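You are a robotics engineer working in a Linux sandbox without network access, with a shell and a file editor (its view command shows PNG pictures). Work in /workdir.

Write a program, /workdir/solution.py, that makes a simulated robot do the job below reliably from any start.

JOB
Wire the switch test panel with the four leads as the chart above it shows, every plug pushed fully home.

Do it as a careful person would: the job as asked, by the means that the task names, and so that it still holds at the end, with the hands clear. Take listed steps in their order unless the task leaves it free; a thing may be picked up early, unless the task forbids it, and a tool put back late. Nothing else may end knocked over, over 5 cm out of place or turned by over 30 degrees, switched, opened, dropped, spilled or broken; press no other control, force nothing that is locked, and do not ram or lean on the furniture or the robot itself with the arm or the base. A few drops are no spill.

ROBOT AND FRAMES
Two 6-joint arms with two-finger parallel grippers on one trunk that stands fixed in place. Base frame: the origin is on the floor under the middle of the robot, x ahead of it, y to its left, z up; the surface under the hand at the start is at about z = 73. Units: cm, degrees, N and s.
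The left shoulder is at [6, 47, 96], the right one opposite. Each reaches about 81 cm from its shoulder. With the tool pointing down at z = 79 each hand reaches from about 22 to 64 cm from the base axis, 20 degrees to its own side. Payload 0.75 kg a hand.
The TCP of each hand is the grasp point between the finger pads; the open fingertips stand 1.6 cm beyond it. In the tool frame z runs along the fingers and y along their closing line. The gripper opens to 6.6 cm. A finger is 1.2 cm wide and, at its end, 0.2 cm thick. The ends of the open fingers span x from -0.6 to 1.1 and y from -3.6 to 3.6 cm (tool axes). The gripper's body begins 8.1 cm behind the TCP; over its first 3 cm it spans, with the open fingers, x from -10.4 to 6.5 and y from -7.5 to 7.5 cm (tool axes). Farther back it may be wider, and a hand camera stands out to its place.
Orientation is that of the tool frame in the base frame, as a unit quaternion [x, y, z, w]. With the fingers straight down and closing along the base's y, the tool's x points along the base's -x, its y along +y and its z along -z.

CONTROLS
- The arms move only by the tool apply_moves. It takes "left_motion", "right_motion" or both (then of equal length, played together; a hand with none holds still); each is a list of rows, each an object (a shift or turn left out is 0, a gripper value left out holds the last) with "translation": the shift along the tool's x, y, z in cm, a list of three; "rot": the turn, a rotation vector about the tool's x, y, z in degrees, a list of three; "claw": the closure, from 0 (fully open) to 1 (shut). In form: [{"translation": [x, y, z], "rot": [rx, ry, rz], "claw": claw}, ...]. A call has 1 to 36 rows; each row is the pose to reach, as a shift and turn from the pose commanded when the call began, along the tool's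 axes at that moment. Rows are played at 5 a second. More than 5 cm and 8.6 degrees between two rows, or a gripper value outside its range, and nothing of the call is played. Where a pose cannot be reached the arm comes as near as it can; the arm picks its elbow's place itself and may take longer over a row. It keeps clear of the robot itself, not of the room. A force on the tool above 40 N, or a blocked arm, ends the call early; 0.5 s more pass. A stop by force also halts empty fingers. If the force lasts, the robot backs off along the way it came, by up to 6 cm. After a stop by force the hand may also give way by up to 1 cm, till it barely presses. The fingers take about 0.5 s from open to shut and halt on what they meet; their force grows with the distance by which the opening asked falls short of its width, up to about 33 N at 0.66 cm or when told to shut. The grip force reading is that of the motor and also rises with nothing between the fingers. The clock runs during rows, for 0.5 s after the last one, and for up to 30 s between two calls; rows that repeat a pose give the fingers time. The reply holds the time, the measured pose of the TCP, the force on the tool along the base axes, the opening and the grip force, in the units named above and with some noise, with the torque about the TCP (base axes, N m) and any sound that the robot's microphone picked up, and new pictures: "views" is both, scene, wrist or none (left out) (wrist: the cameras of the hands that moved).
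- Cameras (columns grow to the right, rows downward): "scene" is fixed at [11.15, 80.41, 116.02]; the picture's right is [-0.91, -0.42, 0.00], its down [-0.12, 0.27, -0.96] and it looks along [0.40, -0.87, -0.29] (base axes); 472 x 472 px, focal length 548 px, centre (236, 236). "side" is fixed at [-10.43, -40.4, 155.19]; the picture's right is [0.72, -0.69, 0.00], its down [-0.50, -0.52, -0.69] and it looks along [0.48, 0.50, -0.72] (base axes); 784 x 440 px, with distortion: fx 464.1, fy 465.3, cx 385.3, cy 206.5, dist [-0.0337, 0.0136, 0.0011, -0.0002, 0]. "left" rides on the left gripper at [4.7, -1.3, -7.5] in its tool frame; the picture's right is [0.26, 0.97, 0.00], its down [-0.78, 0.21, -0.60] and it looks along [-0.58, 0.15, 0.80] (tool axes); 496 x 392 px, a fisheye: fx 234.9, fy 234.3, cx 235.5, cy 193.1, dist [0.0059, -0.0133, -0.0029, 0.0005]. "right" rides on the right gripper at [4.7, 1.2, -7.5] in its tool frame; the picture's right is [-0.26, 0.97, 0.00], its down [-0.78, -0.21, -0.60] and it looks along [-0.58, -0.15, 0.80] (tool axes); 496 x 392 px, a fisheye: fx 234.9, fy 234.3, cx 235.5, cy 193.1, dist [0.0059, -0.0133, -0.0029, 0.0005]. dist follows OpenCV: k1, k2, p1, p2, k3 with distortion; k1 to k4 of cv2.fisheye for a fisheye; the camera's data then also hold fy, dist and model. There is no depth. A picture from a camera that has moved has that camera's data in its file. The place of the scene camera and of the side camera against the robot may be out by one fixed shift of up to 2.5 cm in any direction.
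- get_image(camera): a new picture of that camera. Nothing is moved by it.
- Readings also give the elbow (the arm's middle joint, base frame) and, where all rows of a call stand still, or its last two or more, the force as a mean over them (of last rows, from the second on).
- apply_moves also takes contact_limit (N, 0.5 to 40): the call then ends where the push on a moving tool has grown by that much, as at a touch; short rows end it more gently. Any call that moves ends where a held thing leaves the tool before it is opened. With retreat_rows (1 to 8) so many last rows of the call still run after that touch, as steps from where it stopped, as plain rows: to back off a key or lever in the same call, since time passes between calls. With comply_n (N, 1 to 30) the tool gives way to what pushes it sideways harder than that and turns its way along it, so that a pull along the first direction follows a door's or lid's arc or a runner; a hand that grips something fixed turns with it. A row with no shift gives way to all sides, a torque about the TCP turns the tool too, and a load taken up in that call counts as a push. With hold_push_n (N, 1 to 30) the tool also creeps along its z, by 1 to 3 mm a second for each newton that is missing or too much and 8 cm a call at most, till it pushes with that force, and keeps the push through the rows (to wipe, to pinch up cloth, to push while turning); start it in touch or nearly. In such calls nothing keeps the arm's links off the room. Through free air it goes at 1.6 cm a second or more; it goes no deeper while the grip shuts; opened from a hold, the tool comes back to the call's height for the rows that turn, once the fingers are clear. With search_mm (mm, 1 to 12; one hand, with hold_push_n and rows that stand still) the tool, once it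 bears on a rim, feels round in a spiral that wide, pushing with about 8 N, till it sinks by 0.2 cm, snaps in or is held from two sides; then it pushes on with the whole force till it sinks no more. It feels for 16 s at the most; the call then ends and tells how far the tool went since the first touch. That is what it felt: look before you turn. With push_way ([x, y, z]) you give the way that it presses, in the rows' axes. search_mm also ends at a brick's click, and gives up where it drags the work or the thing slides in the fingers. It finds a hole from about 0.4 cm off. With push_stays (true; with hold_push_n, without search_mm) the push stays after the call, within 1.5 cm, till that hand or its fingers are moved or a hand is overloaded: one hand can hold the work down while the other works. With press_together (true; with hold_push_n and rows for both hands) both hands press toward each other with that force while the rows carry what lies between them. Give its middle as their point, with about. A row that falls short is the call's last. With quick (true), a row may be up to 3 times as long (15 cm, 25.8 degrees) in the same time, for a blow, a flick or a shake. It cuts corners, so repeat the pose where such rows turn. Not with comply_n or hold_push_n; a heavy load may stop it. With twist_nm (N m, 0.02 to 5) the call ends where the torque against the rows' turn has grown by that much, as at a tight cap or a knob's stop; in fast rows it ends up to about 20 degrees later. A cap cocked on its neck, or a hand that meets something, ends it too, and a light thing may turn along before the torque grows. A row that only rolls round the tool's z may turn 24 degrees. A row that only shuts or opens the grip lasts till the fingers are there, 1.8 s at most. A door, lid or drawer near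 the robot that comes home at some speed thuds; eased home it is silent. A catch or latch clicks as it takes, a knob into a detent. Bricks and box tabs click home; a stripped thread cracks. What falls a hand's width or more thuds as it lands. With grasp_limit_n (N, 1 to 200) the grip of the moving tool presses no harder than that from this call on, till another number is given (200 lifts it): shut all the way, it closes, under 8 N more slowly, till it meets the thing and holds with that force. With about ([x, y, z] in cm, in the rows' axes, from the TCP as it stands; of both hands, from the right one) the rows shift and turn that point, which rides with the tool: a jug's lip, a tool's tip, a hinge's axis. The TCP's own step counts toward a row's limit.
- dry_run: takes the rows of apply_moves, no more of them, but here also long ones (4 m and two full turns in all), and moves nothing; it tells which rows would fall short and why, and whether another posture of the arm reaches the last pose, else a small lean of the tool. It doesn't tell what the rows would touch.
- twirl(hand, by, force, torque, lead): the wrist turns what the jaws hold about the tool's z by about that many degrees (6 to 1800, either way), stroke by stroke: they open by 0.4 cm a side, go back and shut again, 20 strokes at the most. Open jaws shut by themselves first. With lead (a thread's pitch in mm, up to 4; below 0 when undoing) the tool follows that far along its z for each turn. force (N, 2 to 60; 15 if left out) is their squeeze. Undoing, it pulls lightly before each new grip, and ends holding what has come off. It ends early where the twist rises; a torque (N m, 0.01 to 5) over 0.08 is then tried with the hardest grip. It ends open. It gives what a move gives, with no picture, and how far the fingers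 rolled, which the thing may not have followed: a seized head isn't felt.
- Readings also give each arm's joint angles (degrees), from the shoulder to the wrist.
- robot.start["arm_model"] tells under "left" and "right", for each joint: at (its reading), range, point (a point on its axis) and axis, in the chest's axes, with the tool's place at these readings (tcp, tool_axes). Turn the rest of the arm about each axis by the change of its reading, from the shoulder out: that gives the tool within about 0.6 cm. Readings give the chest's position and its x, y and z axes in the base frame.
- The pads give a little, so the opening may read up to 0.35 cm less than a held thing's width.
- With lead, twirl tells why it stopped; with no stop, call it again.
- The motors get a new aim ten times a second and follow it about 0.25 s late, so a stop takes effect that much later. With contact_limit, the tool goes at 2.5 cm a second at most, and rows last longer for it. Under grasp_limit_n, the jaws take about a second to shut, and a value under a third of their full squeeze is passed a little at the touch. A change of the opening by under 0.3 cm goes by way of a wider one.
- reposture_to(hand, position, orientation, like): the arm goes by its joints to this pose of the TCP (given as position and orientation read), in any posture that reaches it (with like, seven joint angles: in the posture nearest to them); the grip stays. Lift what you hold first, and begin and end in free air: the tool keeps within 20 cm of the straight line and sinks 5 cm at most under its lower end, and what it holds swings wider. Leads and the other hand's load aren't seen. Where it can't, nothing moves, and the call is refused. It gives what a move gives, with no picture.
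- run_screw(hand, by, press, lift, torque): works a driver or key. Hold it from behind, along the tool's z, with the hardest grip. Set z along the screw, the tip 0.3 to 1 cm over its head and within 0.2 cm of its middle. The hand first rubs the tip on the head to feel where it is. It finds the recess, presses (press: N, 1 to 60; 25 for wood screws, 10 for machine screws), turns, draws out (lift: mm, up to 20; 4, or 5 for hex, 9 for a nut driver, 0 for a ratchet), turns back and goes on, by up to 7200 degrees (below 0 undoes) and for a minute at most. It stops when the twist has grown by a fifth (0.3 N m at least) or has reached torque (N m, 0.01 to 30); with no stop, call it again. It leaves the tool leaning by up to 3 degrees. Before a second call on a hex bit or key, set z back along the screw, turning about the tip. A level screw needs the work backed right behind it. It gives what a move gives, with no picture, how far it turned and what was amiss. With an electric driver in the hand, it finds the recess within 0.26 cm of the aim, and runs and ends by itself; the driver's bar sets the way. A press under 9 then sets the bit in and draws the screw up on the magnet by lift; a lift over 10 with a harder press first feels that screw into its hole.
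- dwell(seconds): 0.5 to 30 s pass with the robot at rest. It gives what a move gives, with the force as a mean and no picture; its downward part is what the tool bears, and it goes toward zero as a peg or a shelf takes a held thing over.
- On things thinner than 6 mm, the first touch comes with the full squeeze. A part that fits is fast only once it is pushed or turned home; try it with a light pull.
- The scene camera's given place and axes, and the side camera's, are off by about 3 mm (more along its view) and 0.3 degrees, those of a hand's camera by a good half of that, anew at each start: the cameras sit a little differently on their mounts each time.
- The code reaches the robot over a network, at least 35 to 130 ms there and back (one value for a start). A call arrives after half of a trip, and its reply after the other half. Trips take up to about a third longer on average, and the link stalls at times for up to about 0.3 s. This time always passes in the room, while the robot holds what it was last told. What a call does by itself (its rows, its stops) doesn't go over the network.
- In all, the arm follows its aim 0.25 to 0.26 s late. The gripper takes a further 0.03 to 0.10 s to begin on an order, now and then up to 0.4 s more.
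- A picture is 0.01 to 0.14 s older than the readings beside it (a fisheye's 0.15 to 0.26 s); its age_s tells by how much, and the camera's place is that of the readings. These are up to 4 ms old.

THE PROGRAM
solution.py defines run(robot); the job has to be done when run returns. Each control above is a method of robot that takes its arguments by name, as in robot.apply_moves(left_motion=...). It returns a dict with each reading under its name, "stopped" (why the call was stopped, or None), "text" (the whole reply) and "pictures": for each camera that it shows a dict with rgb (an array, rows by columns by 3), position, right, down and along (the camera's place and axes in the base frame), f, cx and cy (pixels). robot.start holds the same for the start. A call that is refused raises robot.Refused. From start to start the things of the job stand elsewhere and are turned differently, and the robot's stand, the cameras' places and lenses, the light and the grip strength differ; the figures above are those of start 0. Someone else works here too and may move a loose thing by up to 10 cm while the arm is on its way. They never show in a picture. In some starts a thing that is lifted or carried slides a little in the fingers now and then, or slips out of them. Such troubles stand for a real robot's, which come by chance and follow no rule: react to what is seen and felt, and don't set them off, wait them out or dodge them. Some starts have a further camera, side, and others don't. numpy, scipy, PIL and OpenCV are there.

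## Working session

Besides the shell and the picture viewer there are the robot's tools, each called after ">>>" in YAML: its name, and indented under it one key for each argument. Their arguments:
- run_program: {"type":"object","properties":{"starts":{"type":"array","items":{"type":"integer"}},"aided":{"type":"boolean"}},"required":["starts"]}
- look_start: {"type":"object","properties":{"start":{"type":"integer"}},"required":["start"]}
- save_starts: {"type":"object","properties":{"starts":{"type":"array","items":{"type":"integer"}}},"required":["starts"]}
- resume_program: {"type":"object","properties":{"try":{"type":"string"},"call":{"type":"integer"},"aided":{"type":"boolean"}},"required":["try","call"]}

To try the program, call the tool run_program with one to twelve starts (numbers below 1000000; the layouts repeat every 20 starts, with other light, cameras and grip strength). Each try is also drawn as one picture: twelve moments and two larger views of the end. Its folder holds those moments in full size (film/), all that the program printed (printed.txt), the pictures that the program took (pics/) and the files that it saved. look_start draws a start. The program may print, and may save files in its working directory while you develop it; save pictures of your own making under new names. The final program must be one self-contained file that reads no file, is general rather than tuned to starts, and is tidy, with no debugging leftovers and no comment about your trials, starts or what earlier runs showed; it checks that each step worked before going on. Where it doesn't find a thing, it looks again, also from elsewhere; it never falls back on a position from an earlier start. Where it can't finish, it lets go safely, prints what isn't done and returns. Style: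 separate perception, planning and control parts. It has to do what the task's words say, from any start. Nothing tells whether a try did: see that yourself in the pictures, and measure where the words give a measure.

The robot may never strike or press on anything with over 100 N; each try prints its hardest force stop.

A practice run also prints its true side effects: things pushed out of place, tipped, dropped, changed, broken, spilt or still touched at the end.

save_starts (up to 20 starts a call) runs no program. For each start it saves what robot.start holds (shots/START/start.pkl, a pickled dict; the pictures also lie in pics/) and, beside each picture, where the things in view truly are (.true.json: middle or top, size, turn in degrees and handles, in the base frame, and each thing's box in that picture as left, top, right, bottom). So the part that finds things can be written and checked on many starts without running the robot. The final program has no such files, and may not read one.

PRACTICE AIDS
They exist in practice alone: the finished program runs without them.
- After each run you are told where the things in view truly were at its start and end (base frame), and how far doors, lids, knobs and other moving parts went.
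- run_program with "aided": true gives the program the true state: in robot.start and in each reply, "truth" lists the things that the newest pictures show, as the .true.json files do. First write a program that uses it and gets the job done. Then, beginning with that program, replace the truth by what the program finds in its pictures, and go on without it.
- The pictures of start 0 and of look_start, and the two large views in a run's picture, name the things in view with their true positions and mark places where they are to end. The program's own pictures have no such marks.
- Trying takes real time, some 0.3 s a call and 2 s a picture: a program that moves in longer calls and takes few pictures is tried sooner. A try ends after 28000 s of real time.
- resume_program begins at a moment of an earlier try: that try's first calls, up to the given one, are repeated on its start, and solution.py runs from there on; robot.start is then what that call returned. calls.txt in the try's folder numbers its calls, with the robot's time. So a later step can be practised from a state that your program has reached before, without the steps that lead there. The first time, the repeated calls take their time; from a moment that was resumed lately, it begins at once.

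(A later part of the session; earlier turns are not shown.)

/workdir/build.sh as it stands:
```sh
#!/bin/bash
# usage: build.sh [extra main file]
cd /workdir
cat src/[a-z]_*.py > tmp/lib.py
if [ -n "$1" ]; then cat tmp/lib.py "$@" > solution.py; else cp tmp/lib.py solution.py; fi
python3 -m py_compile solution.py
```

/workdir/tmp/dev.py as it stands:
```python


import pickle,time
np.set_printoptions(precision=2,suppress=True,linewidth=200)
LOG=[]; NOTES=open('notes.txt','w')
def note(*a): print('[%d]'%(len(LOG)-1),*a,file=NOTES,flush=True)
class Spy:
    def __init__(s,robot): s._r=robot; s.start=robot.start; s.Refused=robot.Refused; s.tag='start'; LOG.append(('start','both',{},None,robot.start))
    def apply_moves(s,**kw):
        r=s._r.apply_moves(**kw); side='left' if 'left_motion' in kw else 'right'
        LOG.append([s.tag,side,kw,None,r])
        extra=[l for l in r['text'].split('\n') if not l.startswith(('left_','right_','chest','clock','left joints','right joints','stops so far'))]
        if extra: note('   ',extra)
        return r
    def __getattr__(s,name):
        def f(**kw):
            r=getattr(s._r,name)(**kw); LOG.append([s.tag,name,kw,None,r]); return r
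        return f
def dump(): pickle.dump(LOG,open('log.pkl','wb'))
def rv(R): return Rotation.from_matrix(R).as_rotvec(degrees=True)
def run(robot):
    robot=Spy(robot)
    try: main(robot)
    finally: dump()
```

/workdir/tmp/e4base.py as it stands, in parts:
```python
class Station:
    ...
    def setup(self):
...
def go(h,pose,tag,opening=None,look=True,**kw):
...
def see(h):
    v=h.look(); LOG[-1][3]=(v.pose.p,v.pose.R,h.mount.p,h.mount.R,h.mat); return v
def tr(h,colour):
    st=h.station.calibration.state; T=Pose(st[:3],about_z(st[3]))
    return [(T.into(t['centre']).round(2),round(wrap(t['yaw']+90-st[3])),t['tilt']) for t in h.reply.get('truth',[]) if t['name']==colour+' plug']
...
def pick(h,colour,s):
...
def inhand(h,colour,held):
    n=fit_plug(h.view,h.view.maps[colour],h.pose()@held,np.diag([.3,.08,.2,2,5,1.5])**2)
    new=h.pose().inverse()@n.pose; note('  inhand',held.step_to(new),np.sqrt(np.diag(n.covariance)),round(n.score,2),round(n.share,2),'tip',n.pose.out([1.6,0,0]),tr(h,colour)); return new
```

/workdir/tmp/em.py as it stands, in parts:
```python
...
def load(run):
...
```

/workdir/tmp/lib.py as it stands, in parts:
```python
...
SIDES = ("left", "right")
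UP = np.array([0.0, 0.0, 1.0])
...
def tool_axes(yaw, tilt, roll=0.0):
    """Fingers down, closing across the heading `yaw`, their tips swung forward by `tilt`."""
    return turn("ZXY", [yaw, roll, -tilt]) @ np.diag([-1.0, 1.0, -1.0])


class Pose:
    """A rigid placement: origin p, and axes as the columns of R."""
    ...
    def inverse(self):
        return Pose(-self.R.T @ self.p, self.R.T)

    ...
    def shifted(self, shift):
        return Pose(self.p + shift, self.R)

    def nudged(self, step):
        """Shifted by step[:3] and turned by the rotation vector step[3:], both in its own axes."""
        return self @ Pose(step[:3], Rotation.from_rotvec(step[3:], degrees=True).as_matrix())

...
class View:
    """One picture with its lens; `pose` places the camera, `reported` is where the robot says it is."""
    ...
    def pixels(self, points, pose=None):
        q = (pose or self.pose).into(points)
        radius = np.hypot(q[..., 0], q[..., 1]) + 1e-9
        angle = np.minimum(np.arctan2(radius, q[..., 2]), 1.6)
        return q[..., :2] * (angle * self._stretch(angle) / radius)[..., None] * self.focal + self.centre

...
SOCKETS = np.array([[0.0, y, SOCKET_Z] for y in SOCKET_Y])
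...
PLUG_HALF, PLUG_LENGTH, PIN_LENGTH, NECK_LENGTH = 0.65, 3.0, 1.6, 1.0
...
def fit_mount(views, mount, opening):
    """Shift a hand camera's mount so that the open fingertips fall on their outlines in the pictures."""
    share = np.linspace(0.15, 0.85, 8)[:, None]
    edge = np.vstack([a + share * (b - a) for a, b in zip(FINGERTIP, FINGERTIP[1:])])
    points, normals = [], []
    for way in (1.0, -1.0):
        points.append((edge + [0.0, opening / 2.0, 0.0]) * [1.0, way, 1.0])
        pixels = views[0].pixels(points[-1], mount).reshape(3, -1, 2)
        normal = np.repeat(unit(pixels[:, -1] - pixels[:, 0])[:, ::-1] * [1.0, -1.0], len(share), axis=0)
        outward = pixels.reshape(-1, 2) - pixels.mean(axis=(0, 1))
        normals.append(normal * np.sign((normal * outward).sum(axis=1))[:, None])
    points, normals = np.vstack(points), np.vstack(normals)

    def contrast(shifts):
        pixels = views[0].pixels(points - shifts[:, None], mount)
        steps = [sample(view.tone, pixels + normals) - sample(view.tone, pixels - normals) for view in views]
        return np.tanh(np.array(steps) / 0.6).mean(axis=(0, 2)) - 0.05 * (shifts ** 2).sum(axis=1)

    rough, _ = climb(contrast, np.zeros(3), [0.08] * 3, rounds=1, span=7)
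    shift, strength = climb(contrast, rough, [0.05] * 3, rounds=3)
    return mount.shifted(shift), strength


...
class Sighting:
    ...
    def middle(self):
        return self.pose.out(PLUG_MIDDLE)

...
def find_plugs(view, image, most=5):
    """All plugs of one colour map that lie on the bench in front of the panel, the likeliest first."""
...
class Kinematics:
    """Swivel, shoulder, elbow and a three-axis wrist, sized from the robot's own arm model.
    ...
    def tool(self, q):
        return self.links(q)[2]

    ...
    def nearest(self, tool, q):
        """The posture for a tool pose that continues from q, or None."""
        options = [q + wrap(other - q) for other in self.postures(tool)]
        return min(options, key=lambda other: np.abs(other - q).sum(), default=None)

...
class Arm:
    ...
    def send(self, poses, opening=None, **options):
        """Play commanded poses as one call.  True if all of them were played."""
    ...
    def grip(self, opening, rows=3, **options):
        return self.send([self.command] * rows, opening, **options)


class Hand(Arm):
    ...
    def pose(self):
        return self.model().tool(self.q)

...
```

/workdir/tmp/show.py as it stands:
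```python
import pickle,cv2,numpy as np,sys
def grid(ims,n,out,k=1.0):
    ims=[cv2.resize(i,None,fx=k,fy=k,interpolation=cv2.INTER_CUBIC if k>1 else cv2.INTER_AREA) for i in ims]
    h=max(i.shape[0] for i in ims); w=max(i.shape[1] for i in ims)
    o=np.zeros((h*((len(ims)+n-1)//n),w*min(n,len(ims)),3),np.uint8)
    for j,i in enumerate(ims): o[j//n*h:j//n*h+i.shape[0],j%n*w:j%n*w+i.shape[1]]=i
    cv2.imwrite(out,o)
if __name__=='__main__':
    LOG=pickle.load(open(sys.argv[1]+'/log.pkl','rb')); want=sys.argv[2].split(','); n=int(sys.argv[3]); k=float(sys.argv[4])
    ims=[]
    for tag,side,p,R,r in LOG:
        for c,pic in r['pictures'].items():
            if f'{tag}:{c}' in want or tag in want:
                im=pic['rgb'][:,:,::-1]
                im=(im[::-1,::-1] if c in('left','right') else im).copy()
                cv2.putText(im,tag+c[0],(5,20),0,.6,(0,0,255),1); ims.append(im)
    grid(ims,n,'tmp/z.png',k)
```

```bash
cd /workdir && cat runs/005_start13/notes.txt | cut -c1-330; python3 tmp/show.py runs/005_start13 near,at2,shut,lift,pre,pre3,in,open,away,survey 4 0.9
```

```text
[3] right park [-24. -32.  28.] err [-0.35 -0.29  0.06] [ 1.18 -1.04 -0.57] F [ 1.5  1.4 -6.3] w 6.61 (2, 20, 12)
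[4] left survey [-20.  20.  24.] err [ 0.2  -0.2   0.57] [-1.47  0.03 -0.4 ] F [-10.2   8.3  -4.6] w 6.61 (5, 49, 38)
[4] [(array([-14.18,  17.29,   0.68]), -40.41444948655218, 0.9702138168298635), (array([-9.81, 22.49,  0.65]), -40.9638398411997, 0.9414777174527349)] [(array([-9.57, 22.51,  0.5 ]), -40, 90), (array([-13.97,  17.21,   0.5 ]), -40, 90)]
[5] left hover [-17.22  19.89   9.95] err [ 0.29 -0.11 -0.18] [-0.09  0.6   0.07] F [ 0.5 -3.3  5. ] w 3.4 (6, 31, 36)
[5]   plug [-14.23  17.24   0.68] -39.9 [-0.67 -0.62] 0.88 1.0
[6] left near [-15.76  18.52   4.15] err [ 0.07 -0.28  0.13] [ 0.27 -0.07 -0.13] F [-5.2  6.3  7.1] w 3.4 (6, 22, 29)
[6]   plug [-14.13  17.16   0.52] -39.3 [ 1.51 -1.96] 0.76 1.0
[7] left at [-14.91  17.79   2.25] err [-0.21  0.03 -0.12] [-0.1   0.28  0.2 ] F [-6.4  5.1  6.4] w 3.4 (5, 18, 24)
[7]   plug [-14.03  17.1    0.44] -39.2 [ 2.13 -2.29] 0.78 1.0
[8] left at2 [-14.81  17.74   1.95] err [-0.05 -0.05 -0.06] [ 0.09 -0.17 -0.22] F [-6.6  4.3  5.8] w 3.4 (5, 21, 27)
[8]   plug [-13.98  17.11   0.41] -39.7 [ 2.72 -2.44] 0.81 1.0
[9] shut 1.2 [-7.2  4.7  6.5] 32.9
[9] held [-1.12  0.16  2.53] [  -0.1  -139.85   -0.41]
[10] left lift [-14.85  17.61   6.86] err [ 0.02  0.04 -0.25] [-0.46  0.53  0.35] F [  5.   -5.3 -10.8] w 1.2 (2, 15, 13)
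[10]   inhand [-0.07  0.01 -0.05  0.47 -2.73 -0.85] [0.21 0.05 0.07 1.94 2.43 1.14] 0.74 0.31 tip [-11.73  15.09   5.43] [(array([-9.29, 22.45,  0.73]), -40, 90), (array([-13.91,  17.27,   5.43]), -40, 90)]
[11] left front [-9.09 10.    8.02] err [-0.02  0.3  -0.37] [ 0.97  0.99 -0.16] F [-7.4 12.2  3.1] w 1.2 (2, 39, 29)
[11]   inhand [-0.05 -0.01 -0.05  0.2   0.19 -0.53] [0.21 0.05 0.07 1.95 2.2  1.11] 0.83 0.28 tip [-5.09 10.28  6.3 ] [(array([-9.04, 22.48,  0.87]), 14, 90), (array([-7.96, 10.58,  6.67]), 0, 89)]
[12] left pre [-6.09 10.    6.02] err [-0.47 -0.17 -0.02] [0.09 0.25 0.1 ] F [-8.9  8.6  6.1] w 1.2 (1, 37, 24)
[12]   inhand [-0.05 -0.01 -0.04  0.18 -0.07 -0.47] [0.21 0.05 0.07 1.94 2.22 1.1 ] 0.82 0.28 tip [-2.53  9.81  4.72] [(array([-8.95, 22.4 ,  0.88]), 23, 90), (array([-5.37, 10.09,  5.08]), 0, 90)]
[13] left pre2 [-4.69 10.    6.02] err [-0.09  0.13 -0.07] [-0.    0.08 -0.11] F [-6.8  7.7  5.6] w 1.2 (1, 46, 28)
[13]   inhand [-0.09 -0.   -0.03  0.4  -0.69 -0.76] [0.21 0.05 0.08 1.94 2.5  1.11] 0.72 0.28 tip [-0.78 10.1   4.72] [(array([-8.86, 22.4 ,  0.89]), 28, 90), (array([-3.57, 10.29,  5.09]), 0, 90)]
[14] left pre3 [-4.39 10.    6.02] err [-0.09  0.06 -0.02] [-0.48 -0.    0.23] F [-8.9 11.5  4. ] w 1.2 (1, 46, 28)
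[14]   inhand [-0.06  0.   -0.01  0.47 -1.59 -0.84] [0.21 0.06 0.08 1.95 2.51 1.14] 0.74 0.28 tip [-0.45 10.05  4.82] [(array([-8.85, 22.4 ,  0.9 ]), 29, 90), (array([-3.26, 10.3 ,  5.1 ]), 0, 90)]
[15] left in [-3.79 10.    6.02] err [ 0.03 -0.07 -0.05] [-0.09  0.18  0.45] F [-9.3 10.2  4.9] w 1.2 (0, 48, 26)
[15]   inhand [-0.02  0.01  0.08  0.26 -3.88 -0.4 ] [0.2  0.05 0.08 1.89 2.49 1.08] 0.76 0.3 tip [0.3  9.96 4.93] [(array([-8.72, 22.4 ,  0.9 ]), 32, 90), (array([-2.55, 10.19,  5.1 ]), 0, 90)]
[16] left in [-3.19 10.    6.02] err [-0.46 -0.15 -0.28] [-0.17  0.55  0.58] F [-21.9  16.4   8.1] w 1.19 (0, 50, 28)
[16]   inhand [-0.06  0.01  0.09  0.1  -4.67 -0.07] [0.2  0.06 0.11 1.92 3.12 1.13] 0.58 0.3 tip [0.37 9.9  4.71] [(array([-8.71, 22.38,  0.9 ]), 33, 90), (array([-2.53, 10.07,  4.9 ]), 1, 93)]
[17] left in [-2.49 10.    6.02] err [-0.7  -0.1  -0.93] [0.1  1.19 0.63] F [-22.7  16.2   6.4] w 1.2 (0, 46, 25)
[17]   inhand [-0.1  -0.   -0.14 -0.   -3.47  0.01] [0.19 0.06 0.16 1.92 3.81 1.2 ] 0.57 0.35 tip [0.77 9.95 3.74] [(array([-8.69, 22.37,  0.79]), 33, 90), (array([-2.12, 10.16,  4.39]), 1, 106)]
[18] left in [-2.09 10.    6.02] err [-0.89 -0.09 -0.82] [-0.26  1.54  0.79] F [-23.7  15.   -2.4] w 1.19 (0, 47, 26)
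[18]   inhand [-0.11 -0.01 -0.13  0.05 -3.16  0.05] [0.19 0.06 0.16 1.92 3.8  1.19] 0.57 0.35 tip [0.96 9.96 3.84] [(array([-8.67, 22.37,  0.79]), 33, 90), (array([-1.9 , 10.15,  4.49]), 2, 105)]
[19]     ['stopped in row 6 (left hand): the force on the tool passed its limit at 40 N (the readings are from after the stop); the commanded pose is now the measured one']
[19] left in [-1.69 10.    6.02] err [-1.08 -0.15 -0.95] [-0.28  1.51  1.1 ] F [ 2.2 -2.7  1. ] w 1.19 (0, 48, 27)
[19]   inhand [-0.15 -0.01 -0.13  0.13 -3.31 -0.01] [0.19 0.06 0.16 1.93 3.82 1.2 ] 0.52 0.35 tip [1.14 9.91 3.71] [(array([-8.57, 22.37,  0.79]), 34, 90), (array([-1.7 , 10.16,  4.39]), 2, 108)]
[20]   inhand [-0.12  0.2   0.03  0.17  0.01 -0.48] [0.2  0.05 0.14 1.94 3.8  1.18] 0.17 0.92 tip [ 1.1  10.05  3.7 ] [(array([-8.57, 22.37,  0.89]), 36, 90), (array([-1.9 , 10.16,  4.99]), 1, 94)]
[21] left away [-5.83  9.82 10.  ] err [0.34 0.12 0.25] [ 0.12 -0.14 -0.42] F [ 10.4 -11.4  -5.8] w 2.99 (5, 59, 48)
[21] [(array([-8.56, 22.37,  0.88]), 36, 90), (array([-1.9 , 10.16,  4.98]), 1, 94)]
[22] left survey [-20.  15.  24.] err [0.15 0.39 0.45] [ 0.03 -0.41  0.06] F [-1.6  0.1 -6.7] w 2.99 (4, 34, 20)
[22] [(array([-9.12, 22.06,  0.64]), 35.365244669791885, 0.8293115638204749)] [(array([-8.57, 22.38,  0.9 ]), 36, 90), (array([-1.9 , 10.16,  5.  ]), 1, 94)]
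```

View /workdir/tmp/z.png

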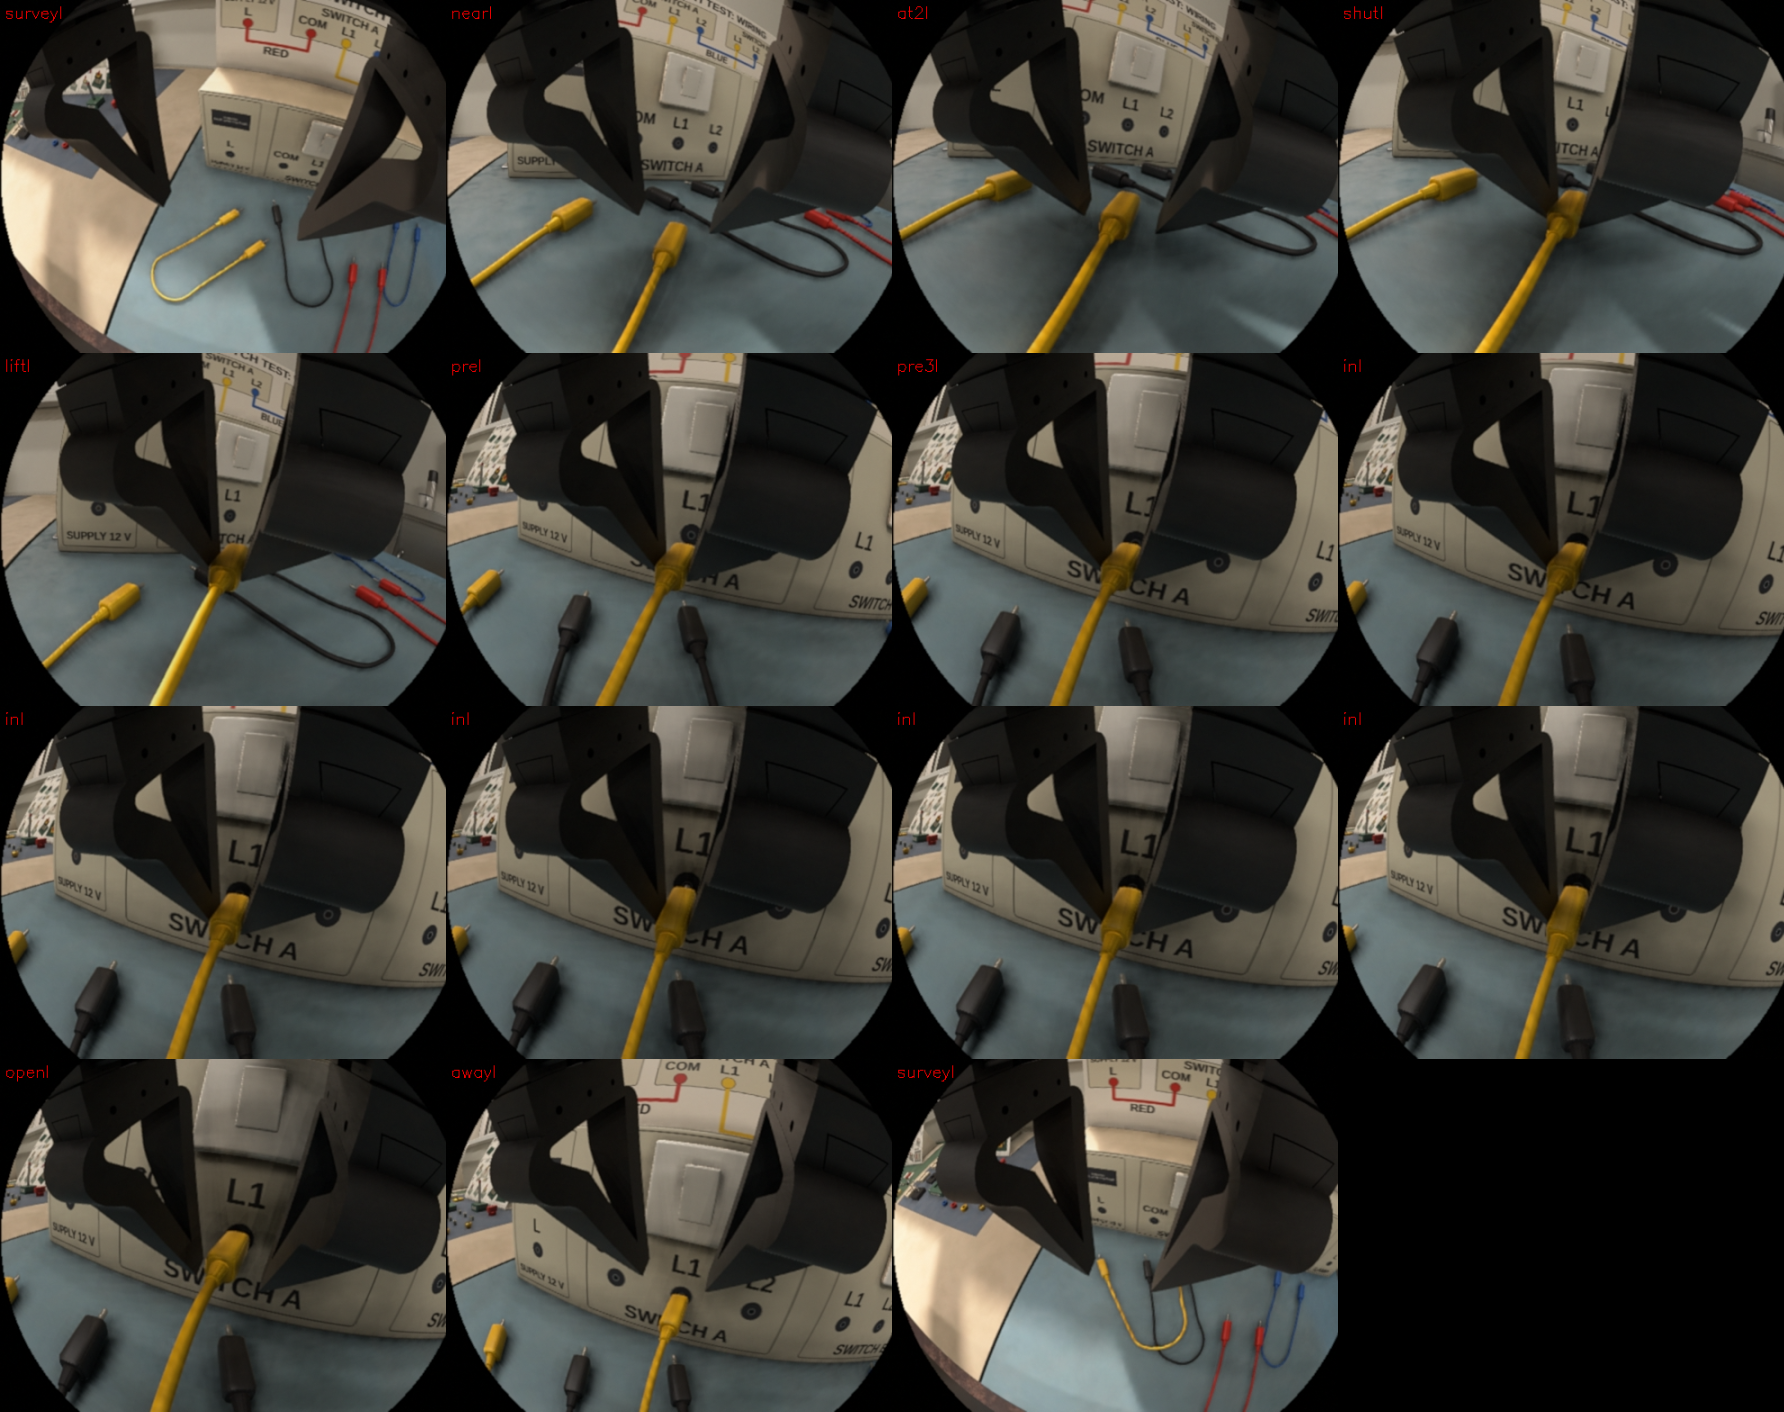

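```bash
cd /workdir/tmp && cat > k1.py <<'E'
import pickle,sys
from lib import *
np.set_printoptions(precision=3,suppress=True,linewidth=200)
def toolof(r,s): return Pose(r[s+'_position'],Rotation.from_quat(r[s+'_orientation']).as_matrix())
def jac(K,q):
    t=K.tool(q); J=np.zeros((6,6))
    for j in range(6):
        t2=K.tool(q+1e-3*np.eye(6)[j]); J[:3,j]=(t2.p-t.p)/100/np.radians(1e-3); J[3:,j]=Rotation.from_matrix(t2.R@t.R.T).as_rotvec()/np.radians(1e-3)
    return J
def rows(run):
    L=pickle.load(open(f'/workdir/runs/{run}/log.pkl','rb')); st=L[0][4]
    K={s:Kinematics(st['arm_model'][s],np.array(st['chest position'])) for s in SIDES}
    cmd={s:toolof(st,s) for s in SIDES}; D=[]
    for tag,side,kw,_,r in L[1:]:
        row=kw[side+'_motion'][-1]; cmd[side]=cmd[side].nudged(np.r_[row['translation'],row['rot']])
        if r['stopped'] or 'out of reach' in r['text']: cmd[side]=toolof(r,side); continue
        q=K[side].nearest(toolof(r,side),np.delete(r[side+'_joint angles'],2)); qc=K[side].nearest(cmd[side],q)
        tau=jac(K[side],q).T@np.r_[r[side+'_wrist_force'],r[side+'_torque']]
        D.append((tag,side,qc-q,-tau,q))
    return D
if __name__=='__main__':
  for run in sys.argv[1:]:
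    D=rows(run)
    for side in SIDES:
        lag=np.array([d[2] for d in D if d[1]==side]); tau=np.array([d[3] for d in D if d[1]==side])
        if len(lag)<5: continue
        out=[]
        for j in range(6):
            A=np.c_[np.radians(lag[:,j]),np.ones(len(lag))]; c=np.linalg.lstsq(A,tau[:,j],rcond=None)[0]; out.append(np.r_[c,np.std(A@c-tau[:,j]),tau[:,j].std()])
        print(run,side); print(np.array(out).T)
    if run.startswith('005'):
        for d in D: print(d[0].ljust(7),d[2],d[3],d[4].round(1))
E
python3 k1.py 005_start13 004_start13 004_start1
```

```text
005_start13 left
[[ 18.888  98.056 323.705  26.509 110.491   0.93 ]
 [  0.043  -0.7    -0.077  -0.346   0.665  -0.02 ]
 [  0.878   1.153   1.961   0.585   1.451   0.072]
 [  0.886   1.912   3.384   0.789   1.764   0.073]]
start   [ 0.098 -0.729  0.113 -0.127 -0.052  0.107] [-0.382 -0.329  3.228  0.491  1.904 -0.059] [ 64.8   0.9 111.5 -29.8  58.7  78.4]
start   [ 0.237 -1.077  0.552 -0.422 -0.25   0.336] [-0.744 -0.262  3.785  0.434  2.251 -0.064] [ 64.6   0.8 111.1 -29.5  58.9  78.2]
park    [ 0.087 -0.541 -0.815 -0.496  0.512  0.141] [-0.069 -1.673 -1.073  0.036  0.675 -0.023] [ 32.8 -11.7 112.3   1.2  78.8  39.1]
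survey  [ 0.104  1.176 -0.898 -0.348  0.423  0.023] [-0.205 -1.252 -4.667 -0.118 -2.354  0.02 ] [42.4  6.1 98.3 -2.6 73.4 37.9]
hover   [ 0.171  0.818  0.468  2.164 -0.384 -2.181] [-0.795  2.029  2.111 -0.038  0.781 -0.068] [ 39.5  12.5 136.3 -16.7  -9.8   8.3]
near    [-0.003  0.96  -0.195  0.228 -0.95  -0.69 ] [ 0.495  1.246 -2.026 -0.01  -0.624  0.04 ] [ 40.8  25.4 132.2  -4.8 -18.7  -2.5]
at      [-0.08   0.73  -0.381  0.992 -0.415 -1.281] [-0.263  0.833 -2.338  0.135 -0.673  0.067] [ 40.8  30.3 129.8  -4.2 -21.4  -2.1]
at2     [-0.108  0.689 -0.382  0.808 -0.226 -0.848] [-0.414  0.842 -2.118  0.026 -0.482 -0.065] [ 40.7  31.1 129.2  -4.3 -21.9  -2.8]
shut    [-0.139  0.541 -0.32   0.774 -0.019 -0.683] [-0.469  0.774 -2.491  0.041 -0.717 -0.072] [ 40.8  31.2 129.2  -4.3 -22.1  -2.9]
lift    [ 0.046 -1.454  0.41   2.337  0.184 -2.614] [-0.264 -3.248  0.412 -0.034  0.004 -0.062] [ 40.6  21.9 130.5  -5.8 -13.7  -0.9]
front   [ 0.204  0.627 -0.276 -0.803 -0.33   0.661] [ 1.906 -0.263 -3.926 -0.663  1.944  0.026] [ 54.2  35.7  97.2 118.1 -38.  -85.2]
pre     [-0.396  0.8   -0.478 -1.023  0.75   0.347] [ 0.572  1.239 -2.552 -0.556  1.838 -0.062] [ 52.   40.4  92.2 117.  -36.5 -85.3]
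pre2    [-0.264  0.923 -0.894 -0.296  0.101  0.022] [ 1.118  1.28  -1.981 -0.303  1.799 -0.009] [ 50.1  41.7  89.7 118.1 -35.5 -88.2]
pre3    [-0.262  1.077 -1.123 -0.009 -0.446 -0.64 ] [ 1.6    0.059 -3.588 -0.551  1.883  0.043] [ 49.8  41.9  89.1 118.3 -35.6 -88.3]
in      [-0.306  0.657 -0.323 -0.923  0.023  0.35 ] [ 0.93   0.695 -2.992 -0.45   1.68   0.066] [ 49.3  42.9  86.9 120.1 -36.3 -90.8]
in      [-0.713  0.614 -0.676 -1.237  0.928 -0.075] [-0.404  0.196 -6.55  -1.439  3.36  -0.079] [ 49.2  43.5  86.2 121.  -36.3 -91.7]
in      [-0.871  0.102 -0.888 -1.319  0.955 -0.452] [-0.625 -1.127 -7.4   -1.697  3.475 -0.08 ] [ 48.7  44.7  84.9 122.2 -36.3 -93.1]
in      [-1.027 -1.722 -1.233 -2.495  0.784 -0.106] [ -1.363  -6.277 -10.29   -2.804   3.225  -0.239] [ 48.3  44.7  84.4 123.4 -36.2 -94.3]
open    [ 0.016 -0.01  -0.007 -0.412 -0.17   0.765] [ 0.216  0.184  0.807  0.121 -0.549 -0.023] [ 48.3  45.2  83.7 124.  -36.3 -94.8]
away    [ 0.382 -1.283  0.229 -0.427 -0.601  0.824] [-1.398 -1.147  3.354  0.563 -2.655  0.054] [ 50.5  36.   89.6 126.8 -39.4 -97.1]
survey  [-0.12  -0.685 -0.853 -0.234  0.099  0.627] [-0.512 -2.483 -2.001 -0.387  0.046  0.035] [47.7 11.9 90.5 -4.1 75.8 44. ]
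004_start13 left
[[ -1.47   62.527 286.873  -0.095 -37.498   0.015]
 [  0.182  -0.025   0.423  -0.011   0.226   0.003]
 [  1.064   1.264   1.595   0.471   1.77    0.059]
 [  1.064   1.678   3.075   0.471   1.78    0.059]]
004_start13 right
[[-143.032   46.837  257.275  -11.917  153.482    0.489]
 [   0.369    0.054   -0.734   -0.081   -0.425   -0.012]
 [   1.069    1.054    2.424    0.431    1.954    0.058]
 [   1.13     1.282    3.114    0.436    2.091    0.058]]
004_start1 left
[[-152.379   18.451  406.026    7.329  157.56    -0.671]
 [   0.387   -0.472    0.824   -0.012   -0.767   -0.009]
 [   1.306    1.287    2.268    0.381    2.817    0.061]
 [   1.368    1.336    3.969    0.383    2.92     0.061]]
004_start1 right
[[100.582  71.862 277.169  -0.691  48.734  -0.826]
 [  0.184   0.043  -0.335  -0.02   -0.164  -0.003]
 [  0.707   1.059   1.657   0.348   1.415   0.051]
 [  0.772   1.47    2.65    0.348   1.432   0.052]]
```

```bash
cd /workdir && cat > tmp/e5.py <<'E'
def push(h,tag,rows=15,**kw):
    h.robot.tag=tag; way=h.pose().R.T@[1.0,0,0]; p0=h.pose()
    h.send([h.command]*rows,views='wrist',push_way=way.tolist(),**kw); see(h)
    note(tag,kw,'moved',h.pose().p-p0.p,rv(h.pose().R@p0.R.T),'F',h.force,h.reply['clock'])
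def main(robot):
    S=Station(robot); S.setup(); L,R=S.hands['left'],S.hands['right']
    go(R,Pose([-24,-32,28],tool_axes(0,0)),'park')
    h=L
    for colour,k,variant in (('yellow',2,'A'),('black',3,'B'),('red',1,'C')):
        go(h,Pose([-22,20 if colour=='yellow' else 6,22],tool_axes(0,0)),'survey',6.6)
        ps=find_plugs(h.view,h.view.maps[colour]); note([(p.middle,round(p.yaw),round(p.score,2)) for p in ps],tr(h,colour))
        ps=[p for p in ps if p.middle[0]<-3 and p.score>0.7]
        s=min(ps,key=lambda p:p.middle[1]) if colour=='yellow' else max(ps,key=lambda p:p.middle[1])
        held=pick(h,colour,s); inhand(h,colour,held)
        aim=lambda gap: Pose(SOCKETS[k]-[PIN_LENGTH+gap,0,0])@held.inverse()
        go(h,aim(5).shifted(2*UP),'front',look=False)
        go(h,aim(2),'pre'); inhand(h,colour,held)
        go(h,aim(0.6),'pre2'); inhand(h,colour,held)
        go(h,aim(0.1),'pre3'); inhand(h,colour,held)
        if variant=='A':
            for f in (5,10,15,20): push(h,'in',hold_push_n=f); inhand(h,colour,held)
        if variant=='B':
            for f in (15,): push(h,'in',hold_push_n=f,search_mm=3); inhand(h,colour,held)
        if variant=='C':
            for f in (10,15,20): push(h,'in',hold_push_n=f,comply_n=2); inhand(h,colour,held)
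        h.robot.tag='open'; h.grip(3.0,views='wrist'); see(h); inhand(h,colour,held)
        go(h,h.pose().shifted([-3,0,5]),'away'); note(tr(h,colour))
E
./build.sh tmp/dev.py tmp/e4base.py tmp/e5.py
```

```text
(no output)
```

>>> run_program:
  starts: [13]
  aided: true

```text
start 13: the program ran to its end; ended at 116 s after 50 calls; force stops 3, the hardest at 40 N; side effects: none; picture: runs/006_start13/film.png
truly, at the start (base frame, cm): red test lead middle [29.5, -0.6, 73.3]; red plug middle [39.9, 2.1, 73.6], turned -93.0 degrees; red plug middle [39.6, -4.4, 73.6], turned -93.0 degrees; yellow test lead middle [35.4, 28.2, 73.3]; yellow plug middle [45.4, 24.3, 73.6], turned -130.0 degrees; yellow plug middle [41.0, 19.0, 73.6], turned -130.0 degrees; blue test lead middle [40.7, -9.5, 73.3]; blue plug middle [51.5, -9.2, 73.6], turned -107.0 degrees; blue plug middle [49.5, -15.7, 73.6], turned -107.0 degrees; black test lead middle [39.6, 10.1, 73.3]; black plug middle [48.0, 16.8, 73.6], turned -70.0 degrees; black plug middle [50.3, 10.5, 73.6], turned -70.0 degrees
truly, at the end (base frame, cm): red test lead middle [38.4, 10.4, 73.4]; red plug middle [51.4, 16.8, 73.6], turned -77.0 degrees; red plug middle [40.1, -3.6, 73.6], turned -154.0 degrees; yellow test lead middle [41.2, 13.6, 74.5]; yellow plug middle [46.2, 23.9, 73.7], turned -46.0 degrees; yellow plug middle [53.1, 12.0, 78.0], turned -90.0 degrees; blue test lead middle [40.7, -9.5, 73.3]; blue plug middle [51.5, -9.2, 73.6], turned -107.0 degrees; blue plug middle [49.5, -15.7, 73.6], turned -107.0 degrees; black test lead middle [41.9, 6.8, 73.8]; black plug middle [52.1, 6.4, 73.9], turned -104.0 degrees; black plug middle [50.3, 9.6, 73.6], turned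 -52.0 degrees; thumb nut middle [53.0, 60.0, 73.6], turned -90.0 degrees; thumb nut middle [59.5, 60.0, 73.6], turned -90.0 degrees
```

```bash
cd /workdir && cat runs/006_start13/notes.txt | grep -v -e hover -e near -e ' at' -e '  plug' | sed 's/array//g' | cut -c1-400
```

```text
[3] right park [-24. -32.  28.] err [-0.39 -0.42  0.07] [ 0.76 -0.81 -0.95] F [ 0.2  0.6 -7.2] w 6.61 (2, 19, 13)
[4] left survey [-22.  20.  22.] err [ 0.23 -0.26  0.55] [-1.11  0.16 -0.37] F [-9.6  8.4 -3.9] w 6.61 (5, 54, 42)
[4] [(([-14.18,  17.31,   0.66]), -41, 0.97), (([-9.86, 22.52,  0.64]), -41, 0.95)] [(([-9.6 , 22.54,  0.49]), -40, 90), (([-14.  ,  17.25,   0.49]), -40, 90)]
[9] shut 1.17 [-3.1  2.   6.5] 32.7
[9] held [-0.81  0.01  2.56] [   0.67 -139.62   -0.09]
[10] left lift [-14.64  17.59   7.08] err [-0.01  0.01 -0.21] [-0.44  0.78  0.63] F [  7.   -6.6 -10.6] w 1.17 (1, 15, 10)
[10]   inhand [ 0.08  0.01  0.03  0.4  -3.8  -0.54] [0.19 0.05 0.08 1.91 2.48 1.16] 0.74 0.38 tip [-11.59  15.13   5.57] [(([-9.37, 22.46,  0.65]), -40, 90), (([-13.79,  17.28,   5.45]), -37, 91)]
[11] left front [-8.86 10.    8.24] err [-0.27  0.12 -0.26] [0.25 1.17 0.37] F [-7.5 11.1  3.7] w 1.17 
[12] left pre [-5.86 10.    6.24] err [-0.26  0.26 -0.17] [0.4  0.45 0.11] F [-9.   8.5  6.1] w 1.17 (1, 38, 25)
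[12]   inhand [ 0.09  0.    0.04  0.35 -1.41 -0.47] [0.19 0.05 0.07 1.95 2.37 1.13] 0.84 0.33 tip [-2.19 10.26  4.68] [(([-8.92, 22.27,  0.81]), 23, 90), (([-5.05, 10.46,  5.01]), 1, 91)]
[13] left pre2 [-4.46 10.    6.24] err [-0.17  0.11 -0.08] [-0.03  0.28  0.42] F [-9.1  9.9  4.5] w 1.17 (1, 48, 29)
[13]   inhand [ 0.   -0.    0.07  0.35 -1.47 -0.54] [0.19 0.05 0.09 1.95 2.56 1.15] 0.7 0.33 tip [-0.77 10.12  4.81] [(([-8.82, 22.28,  0.83]), 28, 90), (([-3.55, 10.36,  5.13]), 1, 91)]
[14] left pre3 [-3.96 10.    6.24] err [-0.11  0.08 -0.07] [0.05 0.12 0.05] F [-9.2 10.6  4.5] w 1.17 (0, 48, 25)
[14]   inhand [-0.03 -0.01  0.09  0.26 -1.35 -0.26] [0.19 0.06 0.09 1.9  2.58 1.16] 0.69 0.35 tip [-0.25 10.06  4.85] [(([-8.8 , 22.28,  0.83]), 30, 90), (([-3.03, 10.26,  5.13]), 1, 91)]
[15] in {'hold_push_n': 5} moved [ 1.23 -0.13 -0.02] [-0.39  0.23  0.41] F [-15.4  14.1   7.2] 34.9
[15]   inhand [-0.04  0.    0.18  0.   -3.6   0.22] [0.19 0.06 0.11 1.96 2.99 1.21] 0.58 0.32 tip [0.97 9.98 4.96] [(([-8.67, 22.27,  0.83]), 35, 90), (([-1.81, 10.15,  5.13]), 1, 91)]
[16] in {'hold_push_n': 10} moved [ 0.12 -0.06 -0.16] [0.22 0.45 0.15] F [-17.9  12.6   7.3] 38.7
[16]   inhand [-0.02  0.01 -0.03 -0.07 -1.54 -0.04] [0.19 0.06 0.15 1.94 3.66 1.2 ] 0.59 0.38 tip [1.1  9.93 4.51] [(([-8.64, 22.25,  0.82]), 35, 90), (([-1.68, 10.13,  4.92]), 2, 94)]
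[17] in {'hold_push_n': 15} moved [ 0.08 -0.07 -0.19] [0.19 0.37 0.43] F [-2.7  1.7  2.9] 40.3
[17]   inhand [-0.07 -0.   -0.05  0.06 -0.86 -0.07] [0.18 0.06 0.16 1.91 3.74 1.2 ] 0.67 0.38 tip [1.12 9.88 4.26] [(([-8.6 , 22.25,  0.82]), 36, 90), (([-1.55, 10.02,  4.82]), 3, 97)]
[18] in {'hold_push_n': 20} moved [ 0.09 -0.04 -0.1 ] [0.25 0.82 0.87] F [ 1.9 -3.2  2.7] 41.9
[18]   inhand [-0.    0.01 -0.08 -0.   -1.92 -0.2 ] [0.18 0.06 0.16 1.91 3.77 1.19] 0.64 0.38 tip [1.25 9.92 4.1 ] [(([-8.5 , 22.25,  0.82]), 36, 90), (([-1.55, 10.03,  4.72]), 3, 99)]
[19]   inhand [ 0.    0.02  0.03 -0.1   0.1  -0.02] [0.27 0.08 0.14 2.   4.96 1.5 ] 0.01 1.0 tip [1.24 9.84 4.1 ] [(([-8.6 , 22.26,  0.82]), 36, 90), (([-1.65, 10.23,  5.12]), 0, 91)]
[20] left away [-5.58  9.71 10.64] err [ 0.12  0.17 -0.06] [ 0.15 -0.14 -0.47] F [ 10.7 -11.6  -6.6] w 3.02 (6, 61, 53)
[20] [(([-8.6 , 22.27,  0.82]), 36, 90), (([-1.65, 10.24,  5.12]), 0, 91)]
[21] left survey [-22.   6.  22.] err [-0.12  0.01  0.21] [-0.   -0.74 -0.51] F [ 0.2  0.4 -7.8] w 6.59 (7, 71, 54)
[21] [(([-7.48, 14.72,  0.65]), 20, 0.82), (([-5.05,  8.37,  0.65]), 20, 0.8)] [(([-6.72, 15.06,  0.77]), 20, 90), (([-4.44,  8.76,  0.77]), 20, 90)]
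[26] shut 1.19 [-3.4  6.6  5.5] 33.0
[26] held [-0.83  0.07  2.44] [  -1.53 -139.63    0.65]
[27] left lift [-8.49 14.1   6.97] err [-0.13  0.12 -0.34] [ 0.09  0.36 -0.36] F [ 6.6 -9.9 -7.9] w 1.19 (1, 19, 14)
[27]   inhand [ 0.14 -0.02  0.01 -0.23  4.55  0.15] [0.26 0.06 0.09 1.98 2.1  1.22] 0.56 0.27 tip [-4.97 15.7   5.19] [(([-6.73, 15.09,  5.48]), 21, 90), (([-4.45,  8.68,  0.88]), 20, 90)]
[28] left front [-8.8   4.5   8.14] err [-0.16  0.18 -0.17] [ 0.35  0.08 -0.07] F [-7.8 10.3  3.6] w 1.18 
[29] left pre [-5.8   4.5   6.14] err [-0.    0.04 -0.06] [-0.    0.12 -0.22] F [-8.4 12.2  4.7] w 1.18 (2, 49, 34)
[29]   inhand [ 0.09  0.01 -0.   -0.14  4.8  -0.19] [0.25 0.06 0.11 1.98 2.58 1.2 ] 0.47 0.28 tip [-1.92  4.53  4.59] [(([-3.87,  4.76,  4.99]), -1, 90), (([-4.46,  8.57,  0.89]), 29, 90)]
[30] left pre2 [-4.4   4.5   6.14] err [-0.06 -0.04 -0.12] [-0.23  0.02  0.01] F [-10.6  14.3   3.6] w 1.18 (2, 46, 29)
[30]   inhand [ 0.09  0.01  0.13 -0.07  2.69 -0.09] [0.25 0.06 0.16 1.99 3.63 1.2 ] 0.39 0.24 tip [-0.57  4.46  4.73] [(([-2.56,  4.65,  5.  ]), -1, 90), (([-4.45,  8.46,  0.9 ]), 35, 90)]
[31] left pre3 [-3.9   4.5   6.14] err [-0.49 -0.21 -0.19] [0.12 0.2  0.26] F [-16.2  16.    5.9] w 1.18 (2, 48, 32)
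[31]   inhand [ 0.12  0.01  0.13 -0.01  2.45 -0.06] [0.25 0.06 0.14 1.99 3.31 1.2 ] 0.37 0.27 tip [-0.48  4.31  4.66] [(([-2.56,  4.45,  4.91]), -1, 90), (([-4.45,  8.46,  0.91]), 36, 90)]
[32] in {'hold_push_n': 15, 'search_mm': 3} moved [ 0.13 -0.31  0.03] [ 0.17  2.26 -0.32] F [ 0.6 -3.5  0.8] 76.5
[32]   inhand [ 0.14 -0.01  0.03 -0.03  3.69 -0.11] [0.23 0.06 0.14 1.98 3.34 1.2 ] 0.34 0.29 tip [-0.39  3.98  4.4 ] [(([-2.57,  4.26,  4.91]), 3, 90), (([-4.46,  8.47,  0.91]), 37, 90)]
[33]   inhand [ 0.05  0.02  0.08 -0.2   2.   -0.01] [0.23 0.06 0.09 1.98 4.27 1.26] 0.09 1.0 tip [-0.44  4.01  4.5 ] [(([-2.87,  4.57,  1.12]), -16, 80), (([-4.46,  8.47,  0.92]), 37, 90)]
[34] left away [-7.24  3.99 10.97] err [ 0.13 -0.1  -0.16] [0.21 0.13 0.16] F [ 10.  -13.3  -6.7] w 3.0 (7, 61, 55)
[34] [(([-2.87,  4.56,  1.11]), -16, 80), (([-4.46,  8.47,  0.91]), 37, 90)]
[35] left survey [-22.   6.  22.] err [-0.12  0.14  0.31] [ 0.44  0.05 -0.65] F [ 0.1  0.5 -7.5] w 6.58 (8, 71, 57)
[35] [(([-15.36,   0.17,   0.63]), -3, 0.93), (([-15.77,  -6.3 ,   0.64]), -2, 0.9)] [(([-14.87,   0.4 ,   0.81]), -3, 90), (([-15.2 ,  -6.1 ,   0.81]), -3, 90)]
[40] shut 1.19 [-1.2  0.5  5.7] 32.7
[40] held [-0.99  0.04  2.67] [   0.35 -139.5    -0.4 ]
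[41] left lift [-15.86   0.26   7.04] err [ 0.    0.01 -0.21] [ 0.14  0.26 -0.09] F [  4.2 -10.5  -7.6] w 1.18 (2, 52, 35)
[41]   inhand [-0.04  0.04 -0.12  0.29 -0.06 -1.14] [0.19 0.06 0.07 1.95 2.18 1.17] 0.84 0.35 tip [-11.81   0.08   5.31] [(([-14.83,   0.45,   5.71]), -4, 89), (([-15.17,  -6.25,   0.91]), -3, 90)]
[42] left front [-9.08 15.5   8.21] err [ 0.33 -0.27  0.54] [-0.57 -0.39  0.  ] F [  8.4 -12.6  -7.3] w 1.18 
[43] left pre [-6.08 15.5   6.21] err [ 0.01 -0.18 -0.13] [-0.46  0.21  0.33] F [-7.9  6.9  5.9] w 1.18 (1, 37, 24)
[43]   inhand [-0.05  0.04 -0.12  0.25  0.05 -1.11] [0.19 0.06 0.07 1.95 2.15 1.16] 0.88 0.35 tip [-2.05 15.34  4.53] [(([-4.96, 15.4 ,  5.01]), 0, 88), (([-14.66,  -5.45,   0.91]), -65, 90)]
[44] left pre2 [-4.68 15.5   6.21] err [ 0.01 -0.07 -0.12] [-0.07 -0.02 -0.17] F [-8.   7.9  4.3] w 1.18 (1, 32, 21)
[44]   inhand [-0.05  0.04 -0.03  0.45 -2.2  -1.08] [0.19 0.06 0.09 1.95 2.54 1.17] 0.73 0.31 tip [-0.64 15.42  4.71] [(([-3.55, 15.59,  5.11]), -1, 89), (([-14.65,  -5.46,   0.91]), -65, 90)]
[45] left pre3 [-4.18 15.5   6.21] err [-0.03 -0.14  0.01] [0.11 0.43 0.1 ] F [-8.2  8.4  3.1] w 1.18 (1, 35, 24)
[45]   inhand [-0.05  0.04 -0.01  0.49 -2.32 -0.99] [0.19 0.05 0.07 1.95 2.36 1.16] 0.86 0.31 tip [-0.19 15.38  4.83] [(([-3.15, 15.48,  5.21]), 0, 88), (([-14.65,  -5.46,   0.91]), -64, 90)]
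[46] in {'hold_push_n': 10, 'comply_n': 2} moved [ 0.77 -0.27 -0.38] [0.01 0.92 0.15] F [-22.   12.8   7.8] 105.0
[46]   inhand [-0.06  0.04 -0.09  0.33 -2.93 -0.55] [0.19 0.06 0.15 1.95 3.58 1.2 ] 0.65 0.36 tip [ 0.54 15.13  4.33] [(([-2.44, 15.27,  4.91]), 1, 93), (([-14.65,  -5.37,   0.91]), -63, 90)]
[47] in {'hold_push_n': 15, 'comply_n': 2} moved [ 0.12 -0.03 -0.43] [0.19 0.43 0.48] F [-25.7  13.9   6.3] 108.9
[47]   inhand [-0.15  0.03 -0.14  0.32 -3.8  -0.47] [0.18 0.06 0.16 1.92 3.84 1.2 ] 0.63 0.38 tip [ 0.55 15.13  3.84] [(([-2.34, 15.26,  4.51]), 2, 101), (([-14.64,  -5.38,   0.91]), -63, 90)]
[48] in {'hold_push_n': 20, 'comply_n': 2} moved [ 0.68  0.03 -1.06] [ 0.59  1.31 -0.03] F [-31.3  16.4   1.8] 112.8
[48]   inhand [-0.13  0.01 -0.1   0.16 -2.61 -0.03] [0.19 0.06 0.17 1.98 4.21 1.2 ] 0.38 0.38 tip [ 1.22 15.17  2.7 ] [(([-1.94, 15.26,  3.41]), 1, 125), (([-14.64,  -5.38,   0.81]), -63, 90)]
[49]   inhand [ 0.  0. -0. -0.  0.  0.] [0.3  0.08 0.2  2.   5.   1.5 ] 0.0 1.0 tip [ 2.88 15.42  3.61] [(([-3.24, 14.96,  0.81]), 13, 90), (([-14.64,  -5.38,   0.81]), -64, 90)]
[50] left away [-4.16 15.37 10.14] err [1.64 0.16 0.92] [-0.82 -1.71  0.04] F [10.6 -8.7 -6.4] w 2.99 (4, 42, 35)
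[50] [(([-3.23, 14.97,  0.82]), 13, 90), (([-14.64,  -5.37,   0.82]), -64, 90)]
```

```bash
cd /workdir && grep "\['" runs/006_start13/notes.txt | cut -c1-600; ls runs/006_start13 runs/006_start13/film; cd tmp; cat > z1.py <<'E'
import pickle,sys
from lib import *
from show import grid
L=pickle.load(open(f'/workdir/runs/{sys.argv[1]}/log.pkl','rb'))
ims=[]
for spec in sys.argv[2].split(';'):
    k,*P=spec.split(','); k=int(k); tag,side,kw,loc,r=L[k]
    v=View(r['pictures'][side]); v.pose=Pose(loc[0],loc[1])
    x,y=v.pixels(np.array(P,float)).astype(int); h=int(sys.argv[3])
    im=cv2.copyMakeBorder(v.rgb[:,:,::-1],h,h,h,h,0)[y:y+2*h,x:x+2*h][::-1,::-1]
    im=cv2.resize(im,(400,400),interpolation=cv2.INTER_CUBIC); im=(255*(im/255.)**0.7).astype(np.uint8); cv2.putText(im,f'{k} {tag}',(5,20),0,.6,(0,0,255),1); ims.append(im)
grid(ims,4,'z.png')
E
python3 z1.py 006_start13 "19,-1,10,4.8;20,-1,10,4.8;22,-1,10,4.8;23,-1,10,4.8;34,-1,10,4.8;43,-1,10,4.8;50,-1,10,4.8;50,0,15.5,4.8;25,-6,15,1;27,-6,15,5.5;30,-3,4.5,4.8;45,-3,15.5,4.8" 40
```

```text
[17]     ['stopped in row 4 (left hand): the force on the tool passed its limit at 40 N (the readings are from after the stop); the commanded pose is now the measured one']
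[18]     ['stopped in row 4 (left hand): the force on the tool passed its limit at 40 N (the readings are from after the stop); the commanded pose is now the measured one']
[32]     ['the left tool went since the first touch: [0.11, -0.31, 0.01]', 'stopped in row 15 (left hand): the force on the tool passed its limit at 40 N (the readings are from after the stop); the commanded pose is now the measured one']
runs/006_start13:
calls.txt
film
film.png
log.pkl
notes.txt
pics
printed.txt
solution.py

runs/006_start13/film:
00_0s.png
01_11s.png
02_17s.png
03_30s.png
04_40s.png
05_57s.png
06_64s.png
07_76s.png
08_88s.png
09_100s.png
10_105s.png
11_116s.png
```

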